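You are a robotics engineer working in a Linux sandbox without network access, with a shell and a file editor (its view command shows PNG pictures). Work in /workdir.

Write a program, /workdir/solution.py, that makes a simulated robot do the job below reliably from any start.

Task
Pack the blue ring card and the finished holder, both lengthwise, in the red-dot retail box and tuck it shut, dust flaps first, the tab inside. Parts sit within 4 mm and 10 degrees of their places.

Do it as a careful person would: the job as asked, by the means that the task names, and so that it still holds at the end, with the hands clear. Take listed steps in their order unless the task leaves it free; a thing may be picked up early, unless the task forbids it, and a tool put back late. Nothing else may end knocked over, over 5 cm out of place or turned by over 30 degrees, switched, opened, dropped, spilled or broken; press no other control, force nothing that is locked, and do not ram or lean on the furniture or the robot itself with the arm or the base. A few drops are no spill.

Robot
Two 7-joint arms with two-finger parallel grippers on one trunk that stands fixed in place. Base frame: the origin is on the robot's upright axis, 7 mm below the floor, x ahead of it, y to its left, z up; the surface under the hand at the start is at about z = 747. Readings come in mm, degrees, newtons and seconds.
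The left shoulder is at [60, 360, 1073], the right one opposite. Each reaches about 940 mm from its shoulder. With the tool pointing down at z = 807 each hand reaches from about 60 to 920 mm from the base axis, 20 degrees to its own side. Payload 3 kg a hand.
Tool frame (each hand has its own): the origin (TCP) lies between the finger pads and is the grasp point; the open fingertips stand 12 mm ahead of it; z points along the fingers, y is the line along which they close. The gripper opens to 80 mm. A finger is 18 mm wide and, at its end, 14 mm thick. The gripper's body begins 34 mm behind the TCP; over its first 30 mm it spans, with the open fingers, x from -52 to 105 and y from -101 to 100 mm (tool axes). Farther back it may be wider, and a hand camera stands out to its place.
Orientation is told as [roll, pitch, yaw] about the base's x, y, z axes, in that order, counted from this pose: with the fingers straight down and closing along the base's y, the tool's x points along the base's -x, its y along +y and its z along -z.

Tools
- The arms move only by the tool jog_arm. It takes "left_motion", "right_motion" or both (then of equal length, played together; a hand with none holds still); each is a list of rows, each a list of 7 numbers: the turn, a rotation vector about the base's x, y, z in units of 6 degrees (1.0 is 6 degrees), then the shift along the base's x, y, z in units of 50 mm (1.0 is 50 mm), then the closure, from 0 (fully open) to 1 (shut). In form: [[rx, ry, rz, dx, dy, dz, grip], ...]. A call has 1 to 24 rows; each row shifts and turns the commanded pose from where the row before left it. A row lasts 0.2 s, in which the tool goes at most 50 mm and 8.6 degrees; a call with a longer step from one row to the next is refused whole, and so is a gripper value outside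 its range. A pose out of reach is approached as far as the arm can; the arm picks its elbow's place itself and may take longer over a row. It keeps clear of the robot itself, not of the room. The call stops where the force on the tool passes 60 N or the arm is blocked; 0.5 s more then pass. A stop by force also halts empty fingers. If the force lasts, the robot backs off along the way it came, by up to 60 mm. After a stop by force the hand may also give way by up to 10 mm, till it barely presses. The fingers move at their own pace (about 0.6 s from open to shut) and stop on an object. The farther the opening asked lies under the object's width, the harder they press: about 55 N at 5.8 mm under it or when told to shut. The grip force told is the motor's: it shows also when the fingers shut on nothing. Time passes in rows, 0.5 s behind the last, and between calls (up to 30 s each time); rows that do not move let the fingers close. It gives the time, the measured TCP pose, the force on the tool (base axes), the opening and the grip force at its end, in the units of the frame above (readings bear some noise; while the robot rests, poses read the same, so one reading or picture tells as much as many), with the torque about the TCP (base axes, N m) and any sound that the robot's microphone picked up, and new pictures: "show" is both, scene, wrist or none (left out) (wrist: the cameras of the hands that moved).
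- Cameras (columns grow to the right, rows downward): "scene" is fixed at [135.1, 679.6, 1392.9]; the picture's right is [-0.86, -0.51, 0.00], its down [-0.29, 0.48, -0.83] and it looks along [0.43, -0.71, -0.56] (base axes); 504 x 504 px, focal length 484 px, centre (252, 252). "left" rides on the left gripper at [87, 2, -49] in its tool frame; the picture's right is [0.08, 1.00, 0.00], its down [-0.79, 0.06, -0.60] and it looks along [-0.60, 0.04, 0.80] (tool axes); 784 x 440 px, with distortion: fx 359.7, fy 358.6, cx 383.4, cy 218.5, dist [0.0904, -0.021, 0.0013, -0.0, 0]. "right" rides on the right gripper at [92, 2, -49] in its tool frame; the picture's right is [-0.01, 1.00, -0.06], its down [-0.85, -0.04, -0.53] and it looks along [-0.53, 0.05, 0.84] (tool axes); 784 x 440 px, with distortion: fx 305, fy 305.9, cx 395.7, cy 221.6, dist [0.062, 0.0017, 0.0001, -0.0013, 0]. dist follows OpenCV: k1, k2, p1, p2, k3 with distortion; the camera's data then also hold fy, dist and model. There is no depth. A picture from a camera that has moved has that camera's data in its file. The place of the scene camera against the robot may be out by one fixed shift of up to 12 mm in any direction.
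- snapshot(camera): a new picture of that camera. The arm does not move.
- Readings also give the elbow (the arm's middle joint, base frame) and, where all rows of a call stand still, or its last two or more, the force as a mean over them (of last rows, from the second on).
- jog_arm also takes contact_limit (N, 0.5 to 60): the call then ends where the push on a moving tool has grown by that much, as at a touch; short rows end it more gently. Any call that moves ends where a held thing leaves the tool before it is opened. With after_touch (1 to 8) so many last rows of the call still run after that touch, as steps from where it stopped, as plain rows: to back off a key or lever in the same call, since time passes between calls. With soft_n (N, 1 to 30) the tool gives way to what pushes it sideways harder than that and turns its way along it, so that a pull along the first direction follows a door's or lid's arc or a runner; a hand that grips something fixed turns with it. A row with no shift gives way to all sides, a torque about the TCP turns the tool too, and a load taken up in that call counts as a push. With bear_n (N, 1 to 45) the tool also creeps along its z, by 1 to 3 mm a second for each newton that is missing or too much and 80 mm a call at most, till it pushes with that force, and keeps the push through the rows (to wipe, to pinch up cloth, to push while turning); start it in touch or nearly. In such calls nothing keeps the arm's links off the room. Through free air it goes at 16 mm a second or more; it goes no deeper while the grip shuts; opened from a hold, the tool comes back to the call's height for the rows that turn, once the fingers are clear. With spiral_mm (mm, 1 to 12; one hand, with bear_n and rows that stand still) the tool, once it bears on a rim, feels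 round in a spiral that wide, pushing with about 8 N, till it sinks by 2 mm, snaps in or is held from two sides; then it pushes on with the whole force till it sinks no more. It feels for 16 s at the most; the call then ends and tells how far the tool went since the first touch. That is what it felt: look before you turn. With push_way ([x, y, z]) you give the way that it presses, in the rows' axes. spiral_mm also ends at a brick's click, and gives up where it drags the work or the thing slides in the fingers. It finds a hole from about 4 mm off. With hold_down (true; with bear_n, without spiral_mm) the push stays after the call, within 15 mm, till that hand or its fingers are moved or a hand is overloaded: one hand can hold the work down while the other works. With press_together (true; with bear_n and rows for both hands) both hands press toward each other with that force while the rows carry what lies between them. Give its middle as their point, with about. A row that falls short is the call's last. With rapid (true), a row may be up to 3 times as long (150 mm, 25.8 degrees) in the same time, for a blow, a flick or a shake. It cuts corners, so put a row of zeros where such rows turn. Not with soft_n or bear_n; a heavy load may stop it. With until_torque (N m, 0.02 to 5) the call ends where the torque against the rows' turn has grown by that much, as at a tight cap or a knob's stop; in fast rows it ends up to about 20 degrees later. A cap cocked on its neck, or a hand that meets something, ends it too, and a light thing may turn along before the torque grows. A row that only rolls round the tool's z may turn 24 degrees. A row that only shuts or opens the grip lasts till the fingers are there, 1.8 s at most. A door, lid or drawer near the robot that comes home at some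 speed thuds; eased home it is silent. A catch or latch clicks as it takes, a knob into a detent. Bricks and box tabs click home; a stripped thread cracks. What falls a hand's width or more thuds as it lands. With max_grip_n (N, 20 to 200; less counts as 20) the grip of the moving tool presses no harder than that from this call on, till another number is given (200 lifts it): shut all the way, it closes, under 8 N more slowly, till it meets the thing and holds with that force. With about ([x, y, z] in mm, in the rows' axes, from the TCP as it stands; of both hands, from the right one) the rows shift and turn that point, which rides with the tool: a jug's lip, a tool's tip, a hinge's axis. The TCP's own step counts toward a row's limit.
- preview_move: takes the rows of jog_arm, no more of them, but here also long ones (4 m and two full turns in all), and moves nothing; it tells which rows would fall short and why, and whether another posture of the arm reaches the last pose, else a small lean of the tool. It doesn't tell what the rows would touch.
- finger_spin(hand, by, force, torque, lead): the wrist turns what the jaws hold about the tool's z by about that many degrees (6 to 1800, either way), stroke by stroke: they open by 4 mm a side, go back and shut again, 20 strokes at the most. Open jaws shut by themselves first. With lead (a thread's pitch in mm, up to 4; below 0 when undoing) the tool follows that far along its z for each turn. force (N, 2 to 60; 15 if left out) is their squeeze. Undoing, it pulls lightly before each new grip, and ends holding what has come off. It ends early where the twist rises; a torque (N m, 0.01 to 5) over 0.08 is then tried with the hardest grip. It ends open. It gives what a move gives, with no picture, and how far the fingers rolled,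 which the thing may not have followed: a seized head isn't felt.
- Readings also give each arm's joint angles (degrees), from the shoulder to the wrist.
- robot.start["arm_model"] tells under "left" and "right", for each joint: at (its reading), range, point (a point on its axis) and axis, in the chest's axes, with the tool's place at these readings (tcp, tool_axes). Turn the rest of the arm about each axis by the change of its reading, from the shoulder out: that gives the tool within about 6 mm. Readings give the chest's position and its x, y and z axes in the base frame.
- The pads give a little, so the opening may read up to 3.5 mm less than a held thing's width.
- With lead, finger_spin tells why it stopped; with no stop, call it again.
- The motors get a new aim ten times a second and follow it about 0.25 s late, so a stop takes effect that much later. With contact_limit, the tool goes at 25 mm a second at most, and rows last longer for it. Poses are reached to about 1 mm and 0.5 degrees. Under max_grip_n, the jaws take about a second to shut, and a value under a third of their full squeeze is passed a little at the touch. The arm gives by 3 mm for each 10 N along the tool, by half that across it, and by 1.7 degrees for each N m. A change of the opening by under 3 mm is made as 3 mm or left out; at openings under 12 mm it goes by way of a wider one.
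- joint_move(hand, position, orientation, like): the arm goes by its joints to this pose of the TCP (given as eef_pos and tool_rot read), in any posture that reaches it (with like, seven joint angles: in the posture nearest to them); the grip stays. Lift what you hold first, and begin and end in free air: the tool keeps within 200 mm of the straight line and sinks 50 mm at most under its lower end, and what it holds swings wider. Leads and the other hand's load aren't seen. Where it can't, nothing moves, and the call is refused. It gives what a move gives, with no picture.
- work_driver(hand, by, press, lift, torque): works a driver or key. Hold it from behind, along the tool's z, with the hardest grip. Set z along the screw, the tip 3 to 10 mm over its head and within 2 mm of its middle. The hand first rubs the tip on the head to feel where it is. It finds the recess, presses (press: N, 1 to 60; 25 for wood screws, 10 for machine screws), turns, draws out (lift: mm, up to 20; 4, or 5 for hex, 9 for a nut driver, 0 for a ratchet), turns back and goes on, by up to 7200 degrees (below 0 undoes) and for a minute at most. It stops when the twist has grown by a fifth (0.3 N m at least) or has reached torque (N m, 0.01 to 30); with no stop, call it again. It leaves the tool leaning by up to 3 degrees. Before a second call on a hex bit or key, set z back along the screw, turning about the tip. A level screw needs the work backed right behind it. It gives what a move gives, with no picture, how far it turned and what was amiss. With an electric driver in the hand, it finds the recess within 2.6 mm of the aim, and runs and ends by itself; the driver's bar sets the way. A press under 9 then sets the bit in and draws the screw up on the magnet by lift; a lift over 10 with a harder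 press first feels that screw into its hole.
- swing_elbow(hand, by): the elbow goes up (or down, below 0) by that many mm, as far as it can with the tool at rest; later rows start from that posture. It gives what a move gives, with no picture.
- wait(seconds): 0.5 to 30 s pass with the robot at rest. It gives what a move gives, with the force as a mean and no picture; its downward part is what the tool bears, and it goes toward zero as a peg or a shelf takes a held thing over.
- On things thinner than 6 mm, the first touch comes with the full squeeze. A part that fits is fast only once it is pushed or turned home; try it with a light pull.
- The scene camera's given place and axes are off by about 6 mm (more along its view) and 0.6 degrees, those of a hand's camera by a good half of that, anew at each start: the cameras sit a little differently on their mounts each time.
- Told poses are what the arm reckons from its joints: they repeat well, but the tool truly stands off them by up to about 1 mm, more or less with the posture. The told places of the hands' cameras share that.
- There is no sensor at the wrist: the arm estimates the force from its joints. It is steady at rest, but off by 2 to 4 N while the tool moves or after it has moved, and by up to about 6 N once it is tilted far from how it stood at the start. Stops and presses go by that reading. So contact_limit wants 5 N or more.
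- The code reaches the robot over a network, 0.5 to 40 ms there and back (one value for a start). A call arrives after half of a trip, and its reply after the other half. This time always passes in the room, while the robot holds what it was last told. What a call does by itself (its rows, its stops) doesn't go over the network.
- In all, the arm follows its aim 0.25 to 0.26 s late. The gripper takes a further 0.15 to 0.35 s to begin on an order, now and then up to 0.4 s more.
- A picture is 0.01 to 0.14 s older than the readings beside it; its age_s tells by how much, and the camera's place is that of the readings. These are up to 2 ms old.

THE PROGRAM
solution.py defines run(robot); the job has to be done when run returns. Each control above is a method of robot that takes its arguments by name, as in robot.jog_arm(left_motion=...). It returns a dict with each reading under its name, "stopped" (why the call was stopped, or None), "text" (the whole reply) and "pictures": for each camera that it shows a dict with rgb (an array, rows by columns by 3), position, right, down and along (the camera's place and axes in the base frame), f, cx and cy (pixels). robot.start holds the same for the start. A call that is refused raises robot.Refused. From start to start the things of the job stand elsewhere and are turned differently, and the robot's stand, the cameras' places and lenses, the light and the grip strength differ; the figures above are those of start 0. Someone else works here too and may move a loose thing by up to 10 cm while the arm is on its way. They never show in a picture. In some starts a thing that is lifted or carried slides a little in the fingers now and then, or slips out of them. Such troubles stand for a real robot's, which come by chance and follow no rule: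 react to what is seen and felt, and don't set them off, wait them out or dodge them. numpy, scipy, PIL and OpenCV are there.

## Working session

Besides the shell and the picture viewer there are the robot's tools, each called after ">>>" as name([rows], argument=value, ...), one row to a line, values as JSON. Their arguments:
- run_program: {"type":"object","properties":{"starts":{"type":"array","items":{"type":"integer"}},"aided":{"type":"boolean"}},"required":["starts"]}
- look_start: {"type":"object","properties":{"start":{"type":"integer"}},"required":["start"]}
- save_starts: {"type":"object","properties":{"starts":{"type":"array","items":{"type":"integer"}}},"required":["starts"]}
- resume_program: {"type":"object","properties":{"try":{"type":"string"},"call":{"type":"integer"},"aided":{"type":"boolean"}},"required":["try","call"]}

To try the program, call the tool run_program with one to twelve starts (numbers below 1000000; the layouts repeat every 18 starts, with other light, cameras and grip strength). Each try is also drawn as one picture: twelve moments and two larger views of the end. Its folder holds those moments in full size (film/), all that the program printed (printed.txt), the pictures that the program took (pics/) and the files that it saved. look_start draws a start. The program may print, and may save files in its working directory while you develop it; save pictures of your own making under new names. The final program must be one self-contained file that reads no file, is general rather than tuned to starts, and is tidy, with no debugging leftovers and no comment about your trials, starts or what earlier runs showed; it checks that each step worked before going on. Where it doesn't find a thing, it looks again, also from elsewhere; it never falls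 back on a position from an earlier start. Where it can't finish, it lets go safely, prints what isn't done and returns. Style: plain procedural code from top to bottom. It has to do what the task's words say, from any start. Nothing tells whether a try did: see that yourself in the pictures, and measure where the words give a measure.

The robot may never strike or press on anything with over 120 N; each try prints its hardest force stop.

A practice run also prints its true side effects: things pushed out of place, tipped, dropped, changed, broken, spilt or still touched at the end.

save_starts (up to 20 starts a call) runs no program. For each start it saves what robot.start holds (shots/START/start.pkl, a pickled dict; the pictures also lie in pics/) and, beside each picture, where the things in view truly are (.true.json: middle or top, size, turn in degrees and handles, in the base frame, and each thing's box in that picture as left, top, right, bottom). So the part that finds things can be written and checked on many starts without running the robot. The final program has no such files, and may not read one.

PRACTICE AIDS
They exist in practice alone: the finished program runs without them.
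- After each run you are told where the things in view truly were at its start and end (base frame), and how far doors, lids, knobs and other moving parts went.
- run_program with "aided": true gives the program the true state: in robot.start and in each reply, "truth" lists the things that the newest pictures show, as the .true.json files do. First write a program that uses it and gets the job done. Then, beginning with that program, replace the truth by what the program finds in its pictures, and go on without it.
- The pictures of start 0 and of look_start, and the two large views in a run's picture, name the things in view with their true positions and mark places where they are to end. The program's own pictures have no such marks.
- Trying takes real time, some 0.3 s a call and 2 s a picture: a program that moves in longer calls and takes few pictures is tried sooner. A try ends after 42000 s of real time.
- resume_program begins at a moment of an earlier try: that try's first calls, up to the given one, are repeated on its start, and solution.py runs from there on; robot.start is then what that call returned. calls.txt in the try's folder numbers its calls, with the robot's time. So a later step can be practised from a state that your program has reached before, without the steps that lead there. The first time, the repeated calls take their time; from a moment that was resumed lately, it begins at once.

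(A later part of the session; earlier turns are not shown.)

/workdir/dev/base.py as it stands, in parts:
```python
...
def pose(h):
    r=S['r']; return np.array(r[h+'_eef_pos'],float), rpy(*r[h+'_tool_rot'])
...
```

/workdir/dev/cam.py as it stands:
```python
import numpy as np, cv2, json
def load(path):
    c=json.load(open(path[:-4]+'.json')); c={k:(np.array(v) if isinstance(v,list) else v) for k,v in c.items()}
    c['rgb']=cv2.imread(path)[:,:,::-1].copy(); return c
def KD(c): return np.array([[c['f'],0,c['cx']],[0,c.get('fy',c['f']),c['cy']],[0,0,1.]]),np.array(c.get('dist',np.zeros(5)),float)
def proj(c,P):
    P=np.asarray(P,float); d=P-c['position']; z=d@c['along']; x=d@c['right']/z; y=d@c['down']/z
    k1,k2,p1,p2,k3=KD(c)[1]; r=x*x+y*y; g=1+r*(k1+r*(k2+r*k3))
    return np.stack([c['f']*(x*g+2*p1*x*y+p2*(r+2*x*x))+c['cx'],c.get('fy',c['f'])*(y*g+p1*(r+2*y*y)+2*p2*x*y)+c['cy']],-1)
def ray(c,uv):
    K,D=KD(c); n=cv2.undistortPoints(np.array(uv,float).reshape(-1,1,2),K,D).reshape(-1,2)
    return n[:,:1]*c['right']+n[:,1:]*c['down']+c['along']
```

```bash
cd /workdir; for d in $(ls -d runs/* | tail -5); do echo "== $d"; grep -v '^ *$' $d/printed.txt | grep -v -E '^(card|holder|a|\(28|\(10|over)[:,]'; done
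```

```text
== runs/008_start0
lid pressed: box 3,-0 t3 | L92 R92 lid 175 tab -0  F[-0.5, -1.8, 6.3]
lid free: box -1,0 t0 | L92 R92 lid 139 tab 11 
foot 2.5 tilt 0 s 0.9827586206896551
card held: box 0,0 t0 | card 3.0,-1.0,36 t0 y0 | L92 R92 lid 139 tab 11  F[0.5, -0.7, 0.7]
open: box 0,0 t0 | card 3.0,-1.0,-9 t0 y0 | L92 R92 lid 139 tab 11 
off: box 0,0 t0 | card 3.0,-1.0,-9 t0 y0 | L92 R92 lid 139 tab 11 
holder held: box 0,0 t0 | card 3.0,-1.0,-9 t0 y0 | holder -5.0,-1.0,49 t91 y0 | L92 R92 lid 139 tab 11  F[-1.1, -0.3, -1.0]
open: box 0,0 t0 | card 3.0,-1.0,-9 t0 y0 | holder -5.0,-1.0,-33 t91 y0 | L91 R91 lid 139 tab 12 
flaps: box 0,0 t0 | card 3.0,-1.0,-9 t0 y0 | holder -5.0,-1.0,-33 t91 y0 | L43 R44 lid 139 tab 12 
lid pushed: box 0,0 t0 | card 3.0,-1.0,-9 t0 y0 | holder -5.0,-1.0,-33 t91 y0 | L43 R44 lid 72 tab 27 
lid up: box 0,0 t0 | card 3.0,-1.0,-9 t0 y0 | holder -5.0,-1.0,-33 t91 y0 | L43 R44 lid 88 tab 27 
touch: box 0,0 t0 | card 3.0,-1.0,-9 t0 y0 | holder -5.0,-1.0,-33 t90 y0 | L43 R44 lid 86 tab 27  F[0.6, 2.0, 0.4]
b: box 4,-0 t3 | card 5.0,-1.0,-9 t6 y0 | holder -4.0,-1.0,-33 t81 y1 | L44 R44 lid 89 tab 80  F[-0.9, 1.1, 1.5]
(50, 22): box 4,-0 t4 | card 5.0,-1.0,-9 t7 y0 | holder -4.0,-1.0,-33 t81 y1 | L44 R44 lid 71 tab 84  F[-0.4, 1.4, 3.8]
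(36, 22): box 4,-0 t4 | card 5.0,-1.0,-10 t7 y0 | holder -4.0,-1.0,-34 t81 y1 | L44 R44 lid 58 tab 87  F[-1.5, 3.2, 1.9]
(22, 20.5): box 4,-0 t4 | card 5.0,-1.0,-10 t7 y0 | holder -4.0,-1.0,-34 t81 y1 | L32 R32 lid 46 tab 95  F[-0.3, 0.5, 1.0]
(16, 20): box 4,-0 t4 | card 5.0,-1.0,-10 t7 y0 | holder -4.0,-1.0,-33 t80 y1 | L26 R26 lid 41 tab 97  F[-1.2, -0.5, 1.6]
(4, 20.5): box 4,-0 t4 | card 5.0,-1.0,-10 t7 y0 | holder -4.0,-1.0,-34 t80 y1 | L20 R20 lid 33 tab 103  F[-1.0, 1.0, 3.6]
released: box 0,0 t0 | card 6.0,-1.0,-9 t3 y0 | holder -2.0,-1.0,-33 t84 y1 | L9 R9 lid 16 tab 35 thud
2: box 0,0 t0 | card 4.0,-1.0,-9 t0 y0 | holder -4.0,-1.0,-33 t90 y0 | L42 R42 lid 83 tab 31  F[0.2, -0.3, 2.4]
0: box 0,0 t0 | card 4.0,-1.0,-9 t0 y0 | holder -4.0,-1.0,-33 t90 y0 | L42 R42 lid 83 tab 31  F[-0.1, 0.7, 2.7]
-2: box 0,0 t0 | card 4.0,-1.0,-9 t0 y0 | holder -4.0,-1.0,-33 t90 y0 | L42 R43 lid 83 tab 31  F[-0.9, -0.9, 3.8]
off: box 0,0 t0 | card 4.0,-1.0,-9 t0 y0 | holder -4.0,-1.0,-33 t90 y0 | L42 R43 lid 83 tab 31 
== runs/008_start1
lid pressed: box 3,0 t3 | L92 R92 lid 175 tab -0  F[-1.1, -2.6, 6.9]
lid free: box 0,0 t0 | L92 R92 lid 138 tab 11 
foot 1.0 tilt 2 s 0.9310344827586207
card held: box 0,0 t0 | card 1.9,1.2,35 t2 y0 | L92 R92 lid 138 tab 11  F[0.9, -1.2, 0.6]
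open: box 0,0 t0 | card 3.9,1.3,-9 t4 y0 | L92 R92 lid 140 tab 11 
off: box 0,0 t0 | card 3.9,1.3,-9 t4 y0 | L92 R92 lid 138 tab 11 
holder held: box 0,0 t0 | card 3.9,1.3,-9 t4 y0 | holder -4.2,2.6,47 t90 y0 | L92 R92 lid 138 tab 11  F[-0.9, -0.3, 0.1]
open: box 1,0 t1 | card 3.9,1.3,-9 t5 y0 | holder -5.2,2.5,-32 t89 y0 | L92 R92 lid 144 tab 12 
flaps: box 0,0 t0 | card 1.9,1.2,-9 t0 y0 | holder -4.2,2.6,-32 t91 y0 | L42 R42 lid 138 tab 12 
lid pushed: box -1,-0 t1 | card 1.9,1.2,-9 t1 y0 | holder -3.3,2.7,-32 t91 y0 | L42 R42 lid 82 tab 14 
lid up: box 0,0 t0 | card 1.9,1.2,-9 t0 y0 | holder -4.2,2.6,-32 t91 y0 | L42 R42 lid 100 tab 14 
touch: box 0,0 t0 | card 1.9,1.2,-9 t0 y0 | holder -4.2,2.6,-32 t91 y0 | L42 R42 lid 110 tab 40  F[0.0, 0.6, 0.4]
b: box 3,0 t3 | card 5.0,0.4,-9 t7 y0 | holder -4.2,1.6,-31 t82 y1 | L42 R42 lid 94 tab 96 thud F[1.0, 2.1, 3.3]
(50, 22): box 3,0 t4 | card 5.0,0.4,-9 t7 y0 | holder -4.2,1.6,-31 t82 y1 | L42 R42 lid 72 tab 103  F[-1.7, 2.3, 2.4]
(36, 22): box 3,0 t4 | card 5.0,0.4,-9 t7 y0 | holder -4.2,1.6,-31 t82 y1 | L42 R42 lid 55 tab 103  F[-2.6, 2.0, 1.0]
(22, 20.5): box 4,0 t4 | card 4.0,0.4,-9 t8 y0 | holder -5.2,1.6,-31 t81 y1 | L28 R28 lid 42 tab 111  F[-3.0, 0.4, 0.5]
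(16, 20): box 4,0 t5 | card 4.0,0.4,-9 t8 y0 | holder -5.2,1.6,-31 t81 y1 | L21 R21 lid 34 tab 116  F[-2.1, 0.3, 1.6]
(4, 20.5): box 4,0 t5 | card 4.0,0.4,-9 t8 y0 | holder -5.2,1.6,-31 t81 y1 | L12 R12 lid 21 tab 112  F[-2.9, 1.4, 0.3]
released: box -1,-0 t0 | card 6.0,0.5,-9 t3 y0 | holder -3.3,2.7,-32 t91 y0 | L13 R13 lid 23 tab 103 
2: box -1,-0 t0 | card -0.1,1.0,-9 t4 y0 | holder -4.2,2.6,-32 t92 y0 | L2 R2 lid 1 tab 89 thud F[0.6, -0.1, -1.5]
0: box 0,0 t0 | card -3.1,0.7,-9 t6 y0 | holder -6.2,2.5,-32 t95 y0 | L1 R1 lid -0 tab 88  F[-1.2, 1.3, 1.8]
-2: box -1,-0 t0 | card -2.1,0.8,-9 t6 y0 | holder -5.2,2.5,-32 t95 y0 | L1 R1 lid -0 tab 88  F[-0.6, 2.0, 6.0]
off: box 0,0 t0 | card 5.0,0.4,-9 t3 y0 | holder -4.2,2.6,-32 t91 y0 | L1 R1 lid -0 tab 88 
== runs/008_start3
lid pressed: box 3,-0 t3 | L92 R92 lid 175 tab -0  F[-1.1, -1.3, 9.4]
lid free: box -1,0 t0 | L92 R92 lid 139 tab 11 
foot 2.5 tilt 0 s 0.9448275862068966
card held: box 0,0 t0 | card 2.0,-1.1,36 t0 y0 | L92 R92 lid 139 tab 11  F[0.2, -0.1, 0.4]
open: box 0,0 t0 | card 2.0,-1.1,-9 t0 y0 | L92 R92 lid 139 tab 11 
off: box 0,0 t0 | card 2.0,-1.1,-9 t0 y0 | L92 R92 lid 139 tab 11 
holder held: box 0,0 t0 | card 2.0,-1.1,-9 t0 y0 | holder -4.9,2.2,47 t91 y0 | L92 R92 lid 139 tab 11  F[1.2, -2.1, 0.5]
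open: box 1,-0 t0 | card 4.9,-1.2,-9 t4 y0 | holder -5.8,4.3,-32 t90 y0 | L92 R92 lid 147 tab 12 
flaps: box 1,-0 t0 | card 2.0,-1.1,-9 t0 y0 | holder -5.8,4.3,-32 t90 y0 | L42 R42 lid 138 tab 12 
lid pushed: box -1,0 t3 | card -2.0,-0.9,-10 t8 y0 | holder -4.8,4.2,-33 t97 y0 | L42 R42 lid 87 tab 33 
lid up: box 2,-0 t0 | card 5.0,-0.2,-9 t3 y0 | holder -4.8,4.2,-32 t90 y0 | L42 R42 lid 105 tab 32 
touch: box 2,-0 t0 | card 5.0,-0.2,-9 t3 y0 | holder -4.8,4.2,-32 t90 y0 | L42 R42 lid 115 tab 58  F[0.8, -0.5, 4.0]
b: box 3,-0 t0 | card 4.9,-1.2,-9 t4 y0 | holder -5.8,4.3,-32 t90 y0 | L42 R42 lid 108 tab 110 thud F[1.3, -0.4, 5.0]
(50, 22): box 4,-0 t4 | card 5.0,-0.2,-10 t7 y0 | holder -4.8,4.2,-32 t79 y0 | L42 R42 lid 68 tab 102  F[0.5, -0.1, 4.3]
(36, 22): box 4,-0 t4 | card 5.0,-0.2,-10 t8 y0 | holder -4.8,4.2,-32 t79 y0 | L42 R42 lid 54 tab 102  F[-0.6, -0.9, 3.1]
(22, 20.5): box 4,-0 t4 | card 5.0,-0.2,-10 t8 y0 | holder -4.8,4.2,-32 t79 y0 | L24 R24 lid 39 tab 107  F[-0.9, -1.3, 2.9]
(16, 20): box 4,-0 t4 | card 5.0,-0.2,-10 t8 y0 | holder -4.8,4.2,-32 t79 y0 | L20 R20 lid 33 tab 107  F[-1.1, -1.4, 2.8]
(4, 20.5): box 4,-0 t4 | card 5.0,-0.2,-10 t8 y0 | holder -4.8,5.2,-32 t79 y0 | L13 R13 lid 22 tab 104  F[-1.8, -0.8, 2.2]
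released: box 0,0 t0 | card 6.0,-0.3,-9 t4 y0 | holder -2.8,4.1,-32 t83 y0 | L13 R13 lid 23 tab 103 
2: box 0,0 t0 | card 3.0,-0.1,-9 t0 y0 | holder -5.8,4.3,-32 t90 y0 | L2 R2 lid 2 tab 90 thud F[0.5, 0.2, 1.3]
0: box 1,-0 t0 | card 2.0,-0.1,-9 t0 y0 | holder -6.8,4.3,-32 t90 y0 | L1 R1 lid -0 tab 88  F[0.0, 0.7, 4.7]
-2: box 1,-0 t0 | card 2.0,-0.1,-9 t0 y0 | holder -6.8,4.3,-32 t90 y0 | L1 R1 lid -0 tab 88  F[-0.4, 1.0, 7.8]
off: box 1,-0 t0 | card 2.0,-0.1,-9 t0 y0 | holder -6.8,4.3,-32 t90 y0 | L1 R1 lid -0 tab 88 
== runs/008_start7
lid pressed: box 2,0 t3 | L92 R92 lid 175 tab -0  F[0.2, -2.8, 6.8]
lid free: box -1,-0 t0 | L92 R92 lid 139 tab 11 
foot 1.0 tilt 2 s 0.9448275862068966
card held: box 0,0 t0 | card 3.0,-0.9,36 t2 y0 | L92 R92 lid 139 tab 11  F[1.4, -1.4, 0.2]
open: box 0,0 t0 | card -3.0,-1.1,-9 t6 y0 | L92 R92 lid 138 tab 11 
off: box 0,0 t0 | card -3.0,-1.1,-9 t6 y0 | L92 R92 lid 138 tab 11 
holder held: box -1,-0 t2 | card -3.0,-1.1,-9 t8 y0 | holder -3.0,-0.1,51 t90 y0 | L92 R92 lid 154 tab 12  F[0.1, -1.2, 0.1]
open: box 1,0 t0 | card -4.0,-1.1,-9 t5 y0 | holder 6.0,0.1,-32 t91 y1 | L91 R91 lid 142 tab 12 
flaps: box 1,0 t0 | card -4.0,-1.1,-9 t5 y0 | holder 6.0,0.1,-32 t91 y1 | L42 R42 lid 138 tab 12 
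lid pushed: box 1,0 t0 | card 1.0,-1.0,-9 t0 y0 | holder 7.0,0.2,-32 t90 y1 | L42 R42 lid 74 tab 15 
lid up: box 1,0 t0 | card 1.0,-1.0,-9 t0 y0 | holder 7.0,0.2,-32 t90 y1 | L42 R42 lid 91 tab 15 
touch: box 2,0 t0 | card 0.0,-1.0,-9 t0 y0 | holder 6.0,0.1,-32 t90 y1 | L42 R42 lid 94 tab 30  F[0.6, 0.0, 0.8]
b: box 2,0 t1 | card 0.0,-1.0,-9 t1 y0 | holder 6.0,0.1,-32 t89 y1 | L42 R42 lid 106 tab 100 thud F[0.6, -1.6, 2.3]
(50, 22): box 2,0 t2 | card 1.0,-1.0,-9 t2 y0 | holder 6.0,0.1,-32 t88 y1 | L42 R42 lid 86 tab 111  F[0.4, -1.6, 4.2]
(36, 22): box 3,0 t4 | card 1.0,-1.0,-9 t4 y0 | holder 5.0,0.1,-33 t86 y1 | L42 R42 lid 59 tab 100  F[-1.7, -1.8, 2.4]
(22, 20.5): box 4,0 t4 | card 0.0,-1.0,-9 t4 y0 | holder 4.0,0.1,-33 t86 y1 | L34 R34 lid 47 tab 112  F[-2.2, -1.5, 3.5]
(16, 20): box 4,0 t4 | card 0.0,-1.0,-9 t5 y0 | holder 4.0,0.1,-33 t86 y1 | L22 R22 lid 36 tab 116  F[-4.0, -0.9, 1.9]
(4, 20.5): box 4,0 t5 | card 0.0,-1.0,-9 t5 y0 | holder 4.0,0.1,-33 t85 y1 | L12 R12 lid 22 tab 112  F[-4.0, -0.7, 1.5]
released: box 0,0 t0 | card 0.0,-1.0,-9 t0 y0 | holder 6.0,0.1,-32 t90 y0 | L14 R14 lid 24 tab 103 
2: box 0,0 t1 | card 1.0,-1.0,-9 t1 y0 | holder 7.0,0.2,-32 t89 y0 | L4 R4 lid 6 tab 93  F[1.1, -2.2, 0.2]
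0: box 1,0 t1 | card 0.0,-1.0,-9 t1 y0 | holder 6.0,0.1,-32 t89 y0 | L1 R1 lid 0 tab 88 thud F[0.7, -2.0, 0.6]
-2: box 1,0 t1 | card 0.0,-1.0,-9 t1 y0 | holder 6.0,0.1,-32 t89 y0 | L1 R1 lid -0 tab 88  F[0.6, -1.5, 3.6]
off: box 0,0 t0 | card 0.0,-1.0,-9 t0 y0 | holder 6.0,0.1,-32 t90 y0 | L1 R1 lid -0 tab 88 
== runs/008_start8
lid pressed: box 3,0 t3 | L92 R92 lid 175 tab -0  F[-0.8, -0.5, 7.0]
lid free: box -1,-0 t0 | L92 R92 lid 140 tab 11 
foot 2.5 tilt 2 s 0.996551724137931
card held: box 0,0 t0 | card 4.1,-0.6,37 t2 y0 | L92 R92 lid 140 tab 11  F[0.5, 0.3, 0.4]
open: box 0,0 t0 | card -2.9,-1.3,-9 t6 y0 | L92 R92 lid 139 tab 11 
off: box 0,0 t0 | card -2.9,-1.3,-9 t6 y0 | L92 R92 lid 139 tab 11 
holder held: box -1,-0 t3 | card -3.0,-0.3,-10 t9 y0 | holder -2.3,2.8,49 t90 y0 | L92 R92 lid 152 tab 12  F[0.3, -1.7, -1.2]
open: box 2,0 t0 | card 1.1,-0.9,-9 t0 y1 | holder 7.6,4.8,-33 t90 y0 | L91 R91 lid 140 tab 12 
flaps: box 2,0 t0 | card 1.1,-0.9,-9 t0 y1 | holder 7.6,4.8,-33 t90 y0 | L42 R42 lid 139 tab 12 
lid pushed: box 2,0 t0 | card 1.1,-0.9,-9 t0 y1 | holder 7.6,4.8,-33 t90 y0 | L42 R42 lid 69 tab 17 
lid up: box 2,0 t0 | card 1.1,-0.9,-9 t0 y1 | holder 7.6,4.8,-33 t90 y0 | L42 R42 lid 85 tab 17 
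touch: box 2,0 t0 | card 1.1,-0.9,-9 t0 y1 | holder 7.6,4.8,-33 t90 y0 | L42 R42 lid 89 tab 33  F[-0.5, -0.3, 2.2]
b: box 3,0 t1 | card 1.1,-0.9,-9 t1 y1 | holder 6.6,4.7,-33 t90 y0 | L42 R42 lid 103 tab 98 thud F[-0.9, -0.1, 3.4]
(50, 22): box 4,0 t4 | card 1.1,-0.9,-9 t5 y1 | holder 5.6,4.6,-34 t86 y1 | L42 R42 lid 72 tab 95  F[-1.5, 2.2, 3.9]
(36, 22): box 4,0 t4 | card 1.1,-0.9,-9 t5 y1 | holder 5.6,4.6,-34 t85 y1 | L42 R42 lid 57 tab 96  F[-3.2, 0.5, 1.5]
(22, 20.5): box 4,0 t4 | card 1.1,-0.9,-10 t5 y1 | holder 5.6,4.6,-34 t86 y1 | L36 R36 lid 48 tab 111  F[-2.9, -0.6, 2.0]
(16, 20): box 4,-1 t4 | card 2.0,0.2,-9 t6 y1 | holder 5.5,5.6,-34 t85 y1 | L22 R22 lid 35 tab 113  F[-1.4, 0.7, 0.0]
(4, 20.5): box 4,0 t4 | card 2.1,-0.8,-9 t6 y1 | holder 5.6,4.6,-34 t85 y1 | L14 R14 lid 24 tab 113  F[-2.6, 0.2, 1.2]
released: box 0,0 t0 | card 1.1,-0.9,-9 t0 y1 | holder 7.6,4.8,-33 t90 y0 | L12 R12 lid 22 tab 103 
2: box 1,0 t1 | card 1.1,-0.9,-9 t1 y1 | holder 7.6,4.8,-33 t89 y0 | L1 R1 lid -0 tab 88 thud F[-0.9, -1.6, 0.0]
0: box 1,0 t1 | card 1.1,-0.9,-9 t1 y1 | holder 7.6,4.8,-33 t89 y0 | L1 R1 lid -0 tab 88  F[-1.1, -1.0, 2.7]
-2: box 1,0 t1 | card 1.1,-0.9,-10 t1 y1 | holder 7.6,4.8,-34 t89 y0 | L1 R1 lid -0 tab 88  F[-1.1, -0.4, 5.9]
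off: box 0,0 t0 | card 1.1,-0.9,-9 t0 y1 | holder 7.6,4.8,-33 t90 y0 | L1 R1 lid -0 tab 88 
```

```bash
cd /workdir; cat > /tmp/l.py <<'E'
import sys; sys.path.insert(0,'dev')
from cam import *
c=load('runs/008_start0/pics/001_left.png')
yaw=np.radians(-103); u=np.array([np.cos(yaw),np.sin(yaw),0]); back=np.array([-u[1],u[0],0])
el=np.radians(float(sys.argv[1])); v=back*np.cos(el)+np.array([0,0,np.sin(el)])
o=np.array([845,101,879.])-back*float(sys.argv[2])
X,Y=np.meshgrid(np.arange(-130,110,0.15),np.arange(110,-30,-0.15))
uv=proj(c,o+X[...,None]*u+Y[...,None]*v).astype(np.float32)
im=cv2.remap(c['rgb'],uv[...,0],uv[...,1],cv2.INTER_CUBIC)
cv2.imwrite('/tmp/a.png',im[:,:,::-1])
E
python3 /tmp/l.py 62 25
```

```text
(no output)
```

View /tmp/a.png

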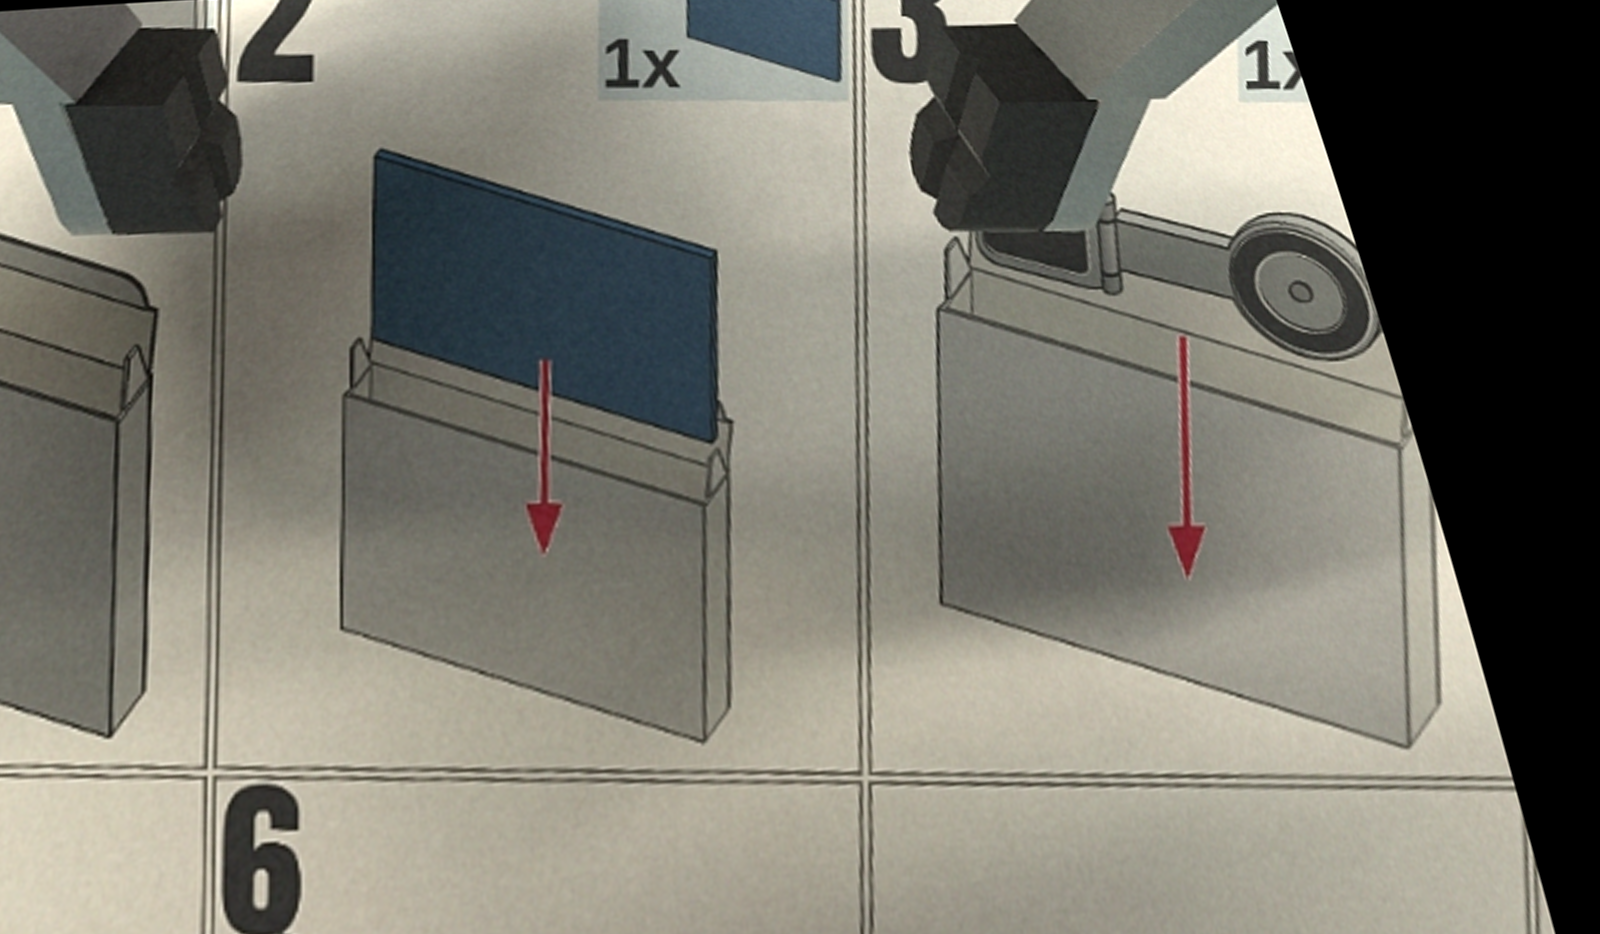

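```bash
cd /workdir; cat > /tmp/l2.py <<'E'
import numpy as np, cv2
from scipy.ndimage import gaussian_filter1d as g
im=cv2.imread('/tmp/a.png').astype(float)[:,:,1]
def line(x0,y0,x1,y1,w=5,s=1.5):
    P=[]
    for y in range(y0,y1,3):
        x=int(round(x0+(x1-x0)*(y-y0)/(y1-y0))); r=g(np.log(im[y:y+3].mean(0)+1),s,order=2); k=x-w+np.argmax(r[x-w:x+w+1])
        P.append((y+1,k+0.5*(r[k-1]-r[k+1])/(r[k-1]-2*r[k]+r[k+1])))
    P=np.array(P); return np.polyfit(P[:,0],P[:,1],1),P.mean(0)
a=line(221,260,209,920,s=7)[0]; b=line(858,20,868,920,s=7)[0]
def X(*q,**k):
    y,x=line(*q,**k)[1]; return (x-np.polyval(a,y))/(np.polyval(b,y)-np.polyval(a,y))*650
FL,FR,BR=X(344,410,341,620),X(706,515,705,730),X(729,495,730,695)
ar=X(545,420,545,500,s=4); cl,cf,cr=X(375,170,373,330),X(711,275,711,400,w=2),X(717,275,717,395,w=2)
t=(BR-FR)/25; m=(FL+BR)/2
print(FL,FR,BR,ar,cl,cf,cr,'t',t,'arrow',(ar-m)/t,'card',((cl+cr)/2-m)/t, 'card front',((cl+cf)/2-(FL+FR)/2)/t-10)
FL,FR,BR=X(939,325,941,595),X(1402,460,1409,735),X(1433,520,1440,695); ar=X(1184,400,1186,520,s=4)
t=(BR-FR)/25; m=(FL+BR)/2
print(FL,FR,BR,ar,'t',t,'arrow',(ar-m)/t)
E
python3 /tmp/l2.py
```

```text
127.99869784739096 490.7149179847113 514.9003551690924 330.1875944782896 155.15069807798213 498.34238010148715 502.4180054907696 t 0.9674174873752464 arrow 9.032365120621943 card 7.581861369939334 card front 7.975415371976119
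727.7049020972149 1190.0542464074538 1220.9264635545276 975.3464811160231 t 1.234888685882952 arrow 0.8347297225537914
```

>>> look_start(start=7)

```text
t: 0.0
left_eef_pos: [495.2, 240.5, 1123.7]
left_tool_rot: [0.0, 0.0, 0.0]
left_contact_force: [0.0, -0.1, -0.1]
left_wrist_torque: [0.0, 0.0, 0.0]
left_finger_gap: 80.0
left_grip_force: 0.1
left_joint angles: [5.6, -19.0, 8.8, 130.8, 3.1, 68.0, 12.8]
left_elbow: [33.0, 350.0, 1398.1]
right_eef_pos: [583.7, -266.8, 1063.7]
right_tool_rot: [0.0, 0.1, 0.0]
right_contact_force: [0.1, 0.0, 0.0]
right_wrist_torque: [0.0, 0.01, 0.0]
right_finger_gap: 80.0
right_grip_force: 0.1
right_joint angles: [5.4, -2.2, 4.6, 122.2, 0.2, 60.1, 10.0]
right_elbow: [128.9, -347.0, 1392.0]
chest position: [-0.1, -0.1, 1073.1]
chest axes: [[1.0, -0.0001, 0.0], [0.0001, 1.0, 0.0], [0.0, 0.0, 1.0]]
pictures: runs/009_start7/pics/000_scene.png, runs/009_start7/pics/000_right.png, runs/009_start7/pics/000_left.png
```

```bash
cd /workdir
python3 - <<'E'
import sys; sys.path.insert(0,'dev')
from cam import *
import pickle
from scipy.spatial.transform import Rotation as Rot
T=[]
for i,h in ((0,'left'),(2,'left'),(5,'right'),(7,'right')):
    d=pickle.load(open(f'shots/{i}/start.pkl','rb')); c=d['pictures'][h]
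    R=Rot.from_euler('xyz',d[h+'_tool_rot'],degrees=True).as_matrix()@np.diag([-1,1,-1.]); p=np.array(d[h+'_eef_pos'])
    for sg in (-1,1):
        uv=proj(c,p+R@[0,sg*47,2]); N=390; k=130*c['f']/360/N
        M=np.array([[k,0,uv[0]-k*N/2],[0,k,uv[1]-k*N/2]])
        im=cv2.warpAffine(c['rgb'],M,(N,N),flags=cv2.INTER_CUBIC|cv2.WARP_INVERSE_MAP); im=(255*(im/255.)**0.6).astype(np.uint8)
        for P in ([9,40,12],[9,54,12],[9,40,-9],[9,54,-9],[-9,40,-9]):
            q=(proj(c,p+R@(np.array(P)*[1,sg,1]))-M[:,2])/k; cv2.circle(im,tuple(int(v) for v in q),3,(255,0,0),-1)
        T.append(im)
cv2.imwrite('/tmp/m.png',np.vstack([np.hstack(T[:4]),np.hstack(T[4:])])[:,:,::-1])
E
```

```text
(no output)
```

View /tmp/m.png

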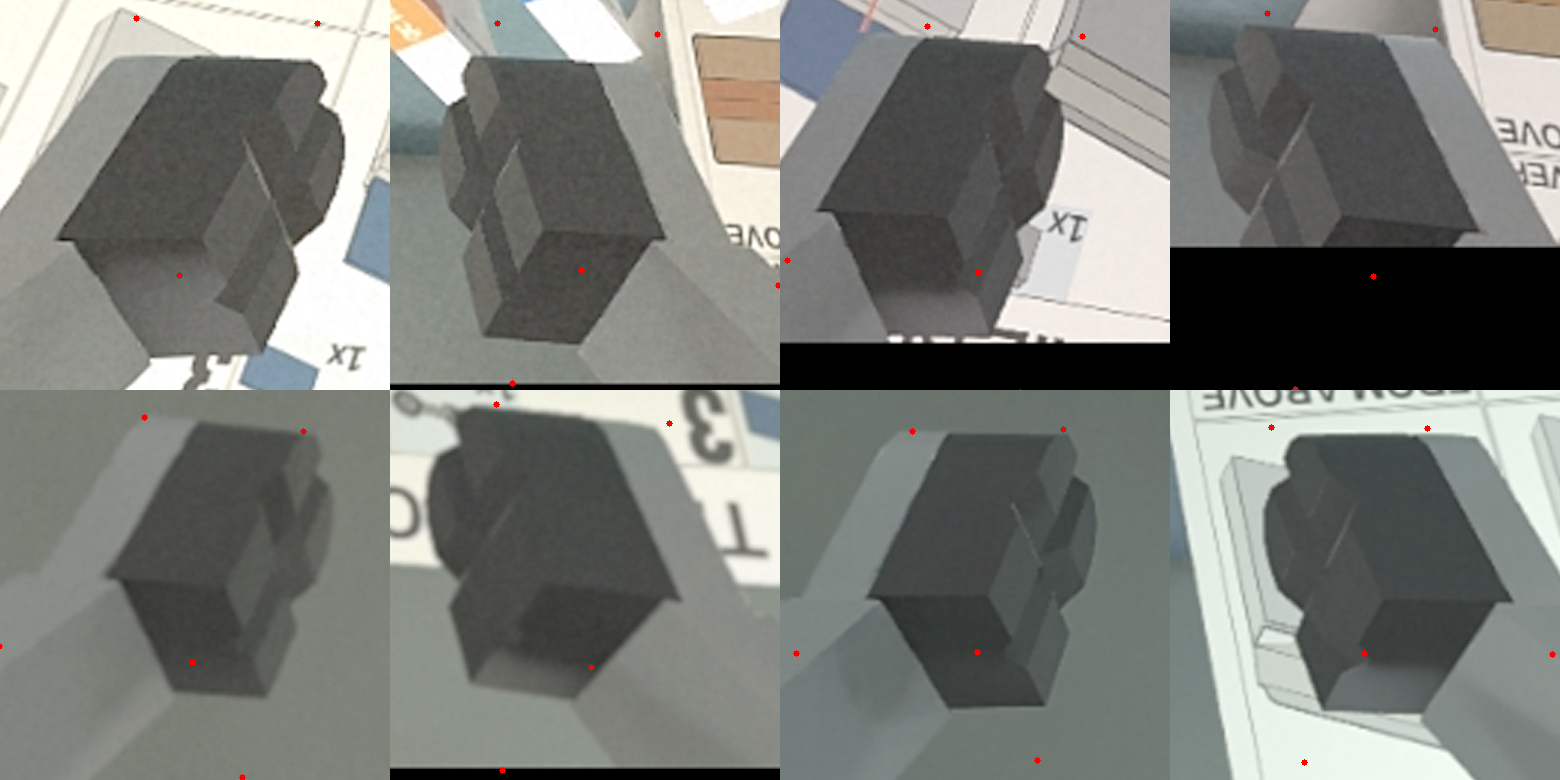

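```bash
cd /workdir && ls && cat dev/base.py dev/rel.py dev/e7.py
```

```text
dev
pics
runs
shots
solution.py
start0
import numpy as np, cv2, pickle
from scipy.spatial.transform import Rotation as Rot
R0 = np.diag([-1.0, 1.0, -1.0])
S = {}
def rpy(r,p,y): return Rot.from_euler('xyz',[r,p,y],degrees=True).as_matrix() @ R0
def pose(h):
    r=S['r']; return np.array(r[h+'_eef_pos'],float), rpy(*r[h+'_tool_rot'])
def init(robot):
    S['robot']=robot; S['r']=robot.start
    S['grip']={h:float(np.clip(1-robot.start[h+'_finger_gap']/80,0,1)) if robot.start[h+'_grip_force']<1 else 1.0 for h in('left','right')}
def rows_to(h,wps,step=40,ang=8,grip=None):
    p,R=S.get(h) or pose(h); rows=[]
    g=S['grip'][h] if grip is None else grip
    S['grip'][h]=g
    for q,Q in wps:
        q=np.array(q,float); Q=R if Q is None else Q
        rv=Rot.from_matrix(Q@R.T).as_rotvec(degrees=True); d=q-p
        n=int(max(1,np.ceil(np.linalg.norm(d)/step),np.ceil(np.linalg.norm(rv)/ang)))
        rows+=[[*(rv/6/n),*(d/50/n),g]]*n
        p,R=q,Q
    S[h]=(p,R)
    return [[float(x) for x in r] for r in rows]
def go(h,*wps,step=40,ang=8,grip=None,show=None,**kw):
    rows=rows_to(h,wps,step,ang,grip)
    for i in range(0,len(rows),24):
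        a=dict(kw); a[h+'_motion']=rows[i:i+24]
        if show and i+24>=len(rows): a['show']=show
        S['r']=S['robot'].jog_arm(**a)
        if S['r']['stopped']: print('STOPPED',S['r']['stopped']); S[h]=None; break
    return S['r']
def rep(h,tag=''):
    r=S['r']; print(tag,'t',r['t'],r[h+'_eef_pos'],r[h+'_tool_rot'],'F',r[h+'_contact_force'],'T',r[h+'_wrist_torque'],'gap',r[h+'_finger_gap'],r[h+'_grip_force'], [l for l in r['text'].split('\n') if 'sound' in l or 'click' in l or 'thud' in l])
def truth(r=None):
    r=r or S['r']; t=r.get('truth')
    if isinstance(t,dict): t=t.get('things',t)
    return {x['name']:x for x in t} if t else {}
def ang(tag='',h='left'):
    T=truth(); r=S['r']
    g=lambda n:T.get('red-dot retail box '+n,{}).get('now')
    b=T.get('red-dot retail box',{})
    extra={k:v for k,v in r.items() if not k.startswith(('left','right','chest')) and k not in('text','t','truth','pictures') and v}
    print(tag,'t',r['t'],r[h+'_eef_pos'],'F',r[h+'_contact_force'],'L',g('left dust flap'),'R',g('right dust flap'),'lid',g('lid'),'tab',g('tuck tab'),'box',b.get('centre'),b.get('tilt'),extra or '')
def parts(tag=''):
    T=truth()
    print(tag,*[(n[:6],T[n]['centre'],T[n]['yaw'],T[n]['tilt'],T[n]['foot_top_z']) for n in('ring card','finished holder') if n in T])
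def snap(c):
    r=S['robot'].snapshot(camera=c); S['r']=dict(S['r'],**r); return r
def frame(T):
    b=T['red-dot retail box']; ax=T['red-dot retail box lid']['axis']
    yaw=0.5*(np.degrees(np.arctan2(-ax[0],ax[1]))+b['yaw']+90)
    s=(b['size'][0]+b['size'][2])/290
    return np.array([b['centre'][0],b['centre'][1],0.5*(b['foot_top_z'][1]+b['centre'][2]+62.5*s)]),yaw,s
def rel(tag='',h=None):
    T=S.setdefault('T',{}); T.update(truth()); o,yaw,s=S['F']; A=Rot.from_euler('z',yaw,degrees=True).as_matrix()
    b=T['red-dot retail box']; bc=np.array(b['centre']); out=f"{tag}: box {((bc-o)@A)[0]:.0f},{((bc-o)@A)[1]:.0f} t{b['tilt']}"
    for n in('ring card','finished holder'):
        if n in T:
            d=(np.array(T[n]['centre'])-bc)@A
            if abs(d[1])<40: out+=f" | {n.split()[1]} {d[0]:.1f},{d[1]:.1f},{d[2]:.0f} t{T[n]['tilt']} y{(T[n]['yaw']-b['yaw']+90)%180-90:.0f}"
    g=lambda n:T.get('red-dot retail box '+n,{}).get('now',-1)
    out+=f" | L{g('left dust flap'):.0f} R{g('right dust flap'):.0f} lid {g('lid'):.0f} tab {g('tuck tab'):.0f} {S['r'].get('heard','')}"
    if h: out+=f" F{S['r'][h+'_contact_force']}"
    print(out); return T
def run(robot):
    init(robot)
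    rng=np.random.default_rng(int(abs(robot.start['left_eef_pos'][0])*10))
    T=truth(); S['F']=o,yaw,s=frame(T); A=Rot.from_euler('z',yaw,degrees=True).as_matrix()
    W=lambda x,y,z:o+A@[x,y,z]
    if abs(robot.start['left_eef_pos'][0]-532.4)<0.2:
        go('left',((835,150,975),rpy(0,-10,-13)),show='wrist')
        go('left',((812,50,975),rpy(0,-10,-13)),show='wrist')
    go('left',(W(-50,300,200),rpy(0,0,-90)))
    R=rpy(0,0,yaw+90)
    go('right',(W(-6,0,150),R),(W(-6,0,50),R),grip=1)
    go('right',(W(-6,0,26),R),(W(8,0,24),R),(W(24,0,20),R),(W(32,0,16),R),(W(32,0,10),R),*[(W(32,0,10),R)]*4,step=6); rel('lid pressed','right')
    go('right',(W(20,0,25),R),(W(0,0,40),R),(W(0,0,120),R),step=10); T=rel('lid free')
    S['F']=o,yaw,s=frame(T)
    c=T['ring card']; R=rpy(0,0,c['yaw']); c=np.array(c['centre'])+[0,0,50*s]
    go('right',(c+[0,0,140],R),(c+[0,0,30],R),grip=0.6)
    T=rel('card'); c=T['ring card']; R=rpy(0,0,c['yaw']); c=np.array(c['centre'])+[0,0,50*s]
    go('right',(c+[0,0,30],R),(c+[0,0,2],R),step=15)
    go('right',(c+[0,0,2],R),grip=1,max_grip_n=40)
    go('right',(c+[0,0,40],R),(c+[0,0,175],R),step=20)
    foot=rng.choice([1,2.5,4]); tilt=rng.choice([0,2,4]); tz=26; tx=foot+np.radians(tilt)*100*s
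    print('foot',foot,'tilt',tilt,'s',s)
    R=A@rpy(0,tilt,0)@R0@rpy(0,0,90)
    go('right',(W(tx-foot,0,150),R),step=25)
    go('right',(W(tx-foot,0,70),R),(W(tx,0,tz),R),(W(tx,0,tz),R),step=10); rel('card held','right')
    go('right',*[(W(tx,0,tz),R)]*8,grip=1-12.5/80); rel('open')
    go('right',(W(tx,0,100),R),(W(-50,-300,200),rpy(0,0,90))); T=rel('off')
    def hp(T):
        y=T['finished holder']['yaw']; y=(y+270)%360-270; u=np.array([np.cos(np.radians(y)),np.sin(np.radians(y)),0])
        h=np.array(T['finished holder']['centre'])+39*s*u; h[2]=o[2]-(125-56)*s
        return h,y
    h,y=hp(T); flip=180 if y<-150 else 0; R=rpy(0,0,y+flip)
    go('left',(h+[0,0,170],rpy(0,0,(y+flip-90)/2)),(h+[0,0,130],R),(h+[0,0,40],R),grip=0.6)
    h,y=hp(rel('holder')); R=rpy(0,0,y+flip)
    go('left',(h+[0,0,40],R),(h+[0,0,0],R),step=15)
    go('left',(h+[0,0,0],R),grip=1,max_grip_n=50)
    go('left',(h+[0,0,40],R),(h+[0,0,185],R),step=20)
    R=rpy(0,0,yaw-90+flip); hx=-4.5
    go('left',(W(hx,-39*s,115),R),step=25)
    go('left',(W(hx,-39*s,18),R),(W(hx,-39*s,18),R),step=10); rel('holder held','left')
    go('left',*[(W(hx,-39*s,18),R)]*8,grip=1-12.5/80); rel('open')
    go('left',(W(hx,-39*s,70),R),step=20)
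    R=rpy(0,0,yaw)
    P=lambda x,y,z:(W(x,y,z+12),R)
    go('left',P(0,105,60),grip=1)
    for k in (1,-1):
        e=82.5*s
        go('left',P(-2,k*(e+23),50),P(-2,k*(e+23),8),step=30)
        go('left',P(-2,k*(e-3),8),P(-2,k*(e-9),3),P(-1,k*(e-19),2),*[P(-1,k*(e-19),-1)]*5,step=6)
        go('left',P(-2,k*(e-19),50),step=20)
    rel('flaps')
    R=rpy(0,0,yaw-90)
    E=lambda x,z:(W(x+25,0,z+11.8),R)
    go('left',E(-5,50),grip=1-50/80)
    go('left',E(-5,18),E(-30,18),E(7-50,18),E(7-50,18),step=5); rel('lid pushed')
    go('left',E(-30,18),E(-30,45),E(16,45),step=8); T=rel('lid up')
    la=np.radians(T['red-dot retail box lid']['now']); ta=la-np.radians(T['red-dot retail box tuck tab']['now'])
    H=(np.array(T['red-dot retail box lid']['pivot'])-o)@A
    tip=np.array([H[0],0.5])+22.4*s*np.array([-np.cos(la),np.sin(la)])+12.5*s*np.array([-np.cos(ta),np.sin(ta)])
    go('left',E(tip[0]+4.5,tip[1]+3),step=5)
    go('left',E(tip[0]+4.5,tip[1]-1),step=1.5); rel('touch','left')
    go('left',E(13,28*s),step=1.5); rel('a','left')
    go('left',E(12,23*s),step=1.5); rel('b','left')
    for a,rho in ((50,22),(36,22),(28,21.5),(22,20.5),(16,20),(10,20),(4,20.5)):
        go('left',E(s*(20.3-rho*np.cos(np.radians(a))),1.5+s*rho*np.sin(np.radians(a))),step=1.5); rel((a,rho),'left')
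    go('left',E(-15,4),step=0.7); T=rel('released')
    if T['red-dot retail box lid']['now']<30:
        go('left',E(-15,25),E(2,25),E(2,12),step=8); rel('over')
        for z in (2,0,-2):
            go('left',E(2,z),step=2); rel(z,'left')
    go('left',E(-5,50),step=8); rel('off')
    print(' '*1800)
```

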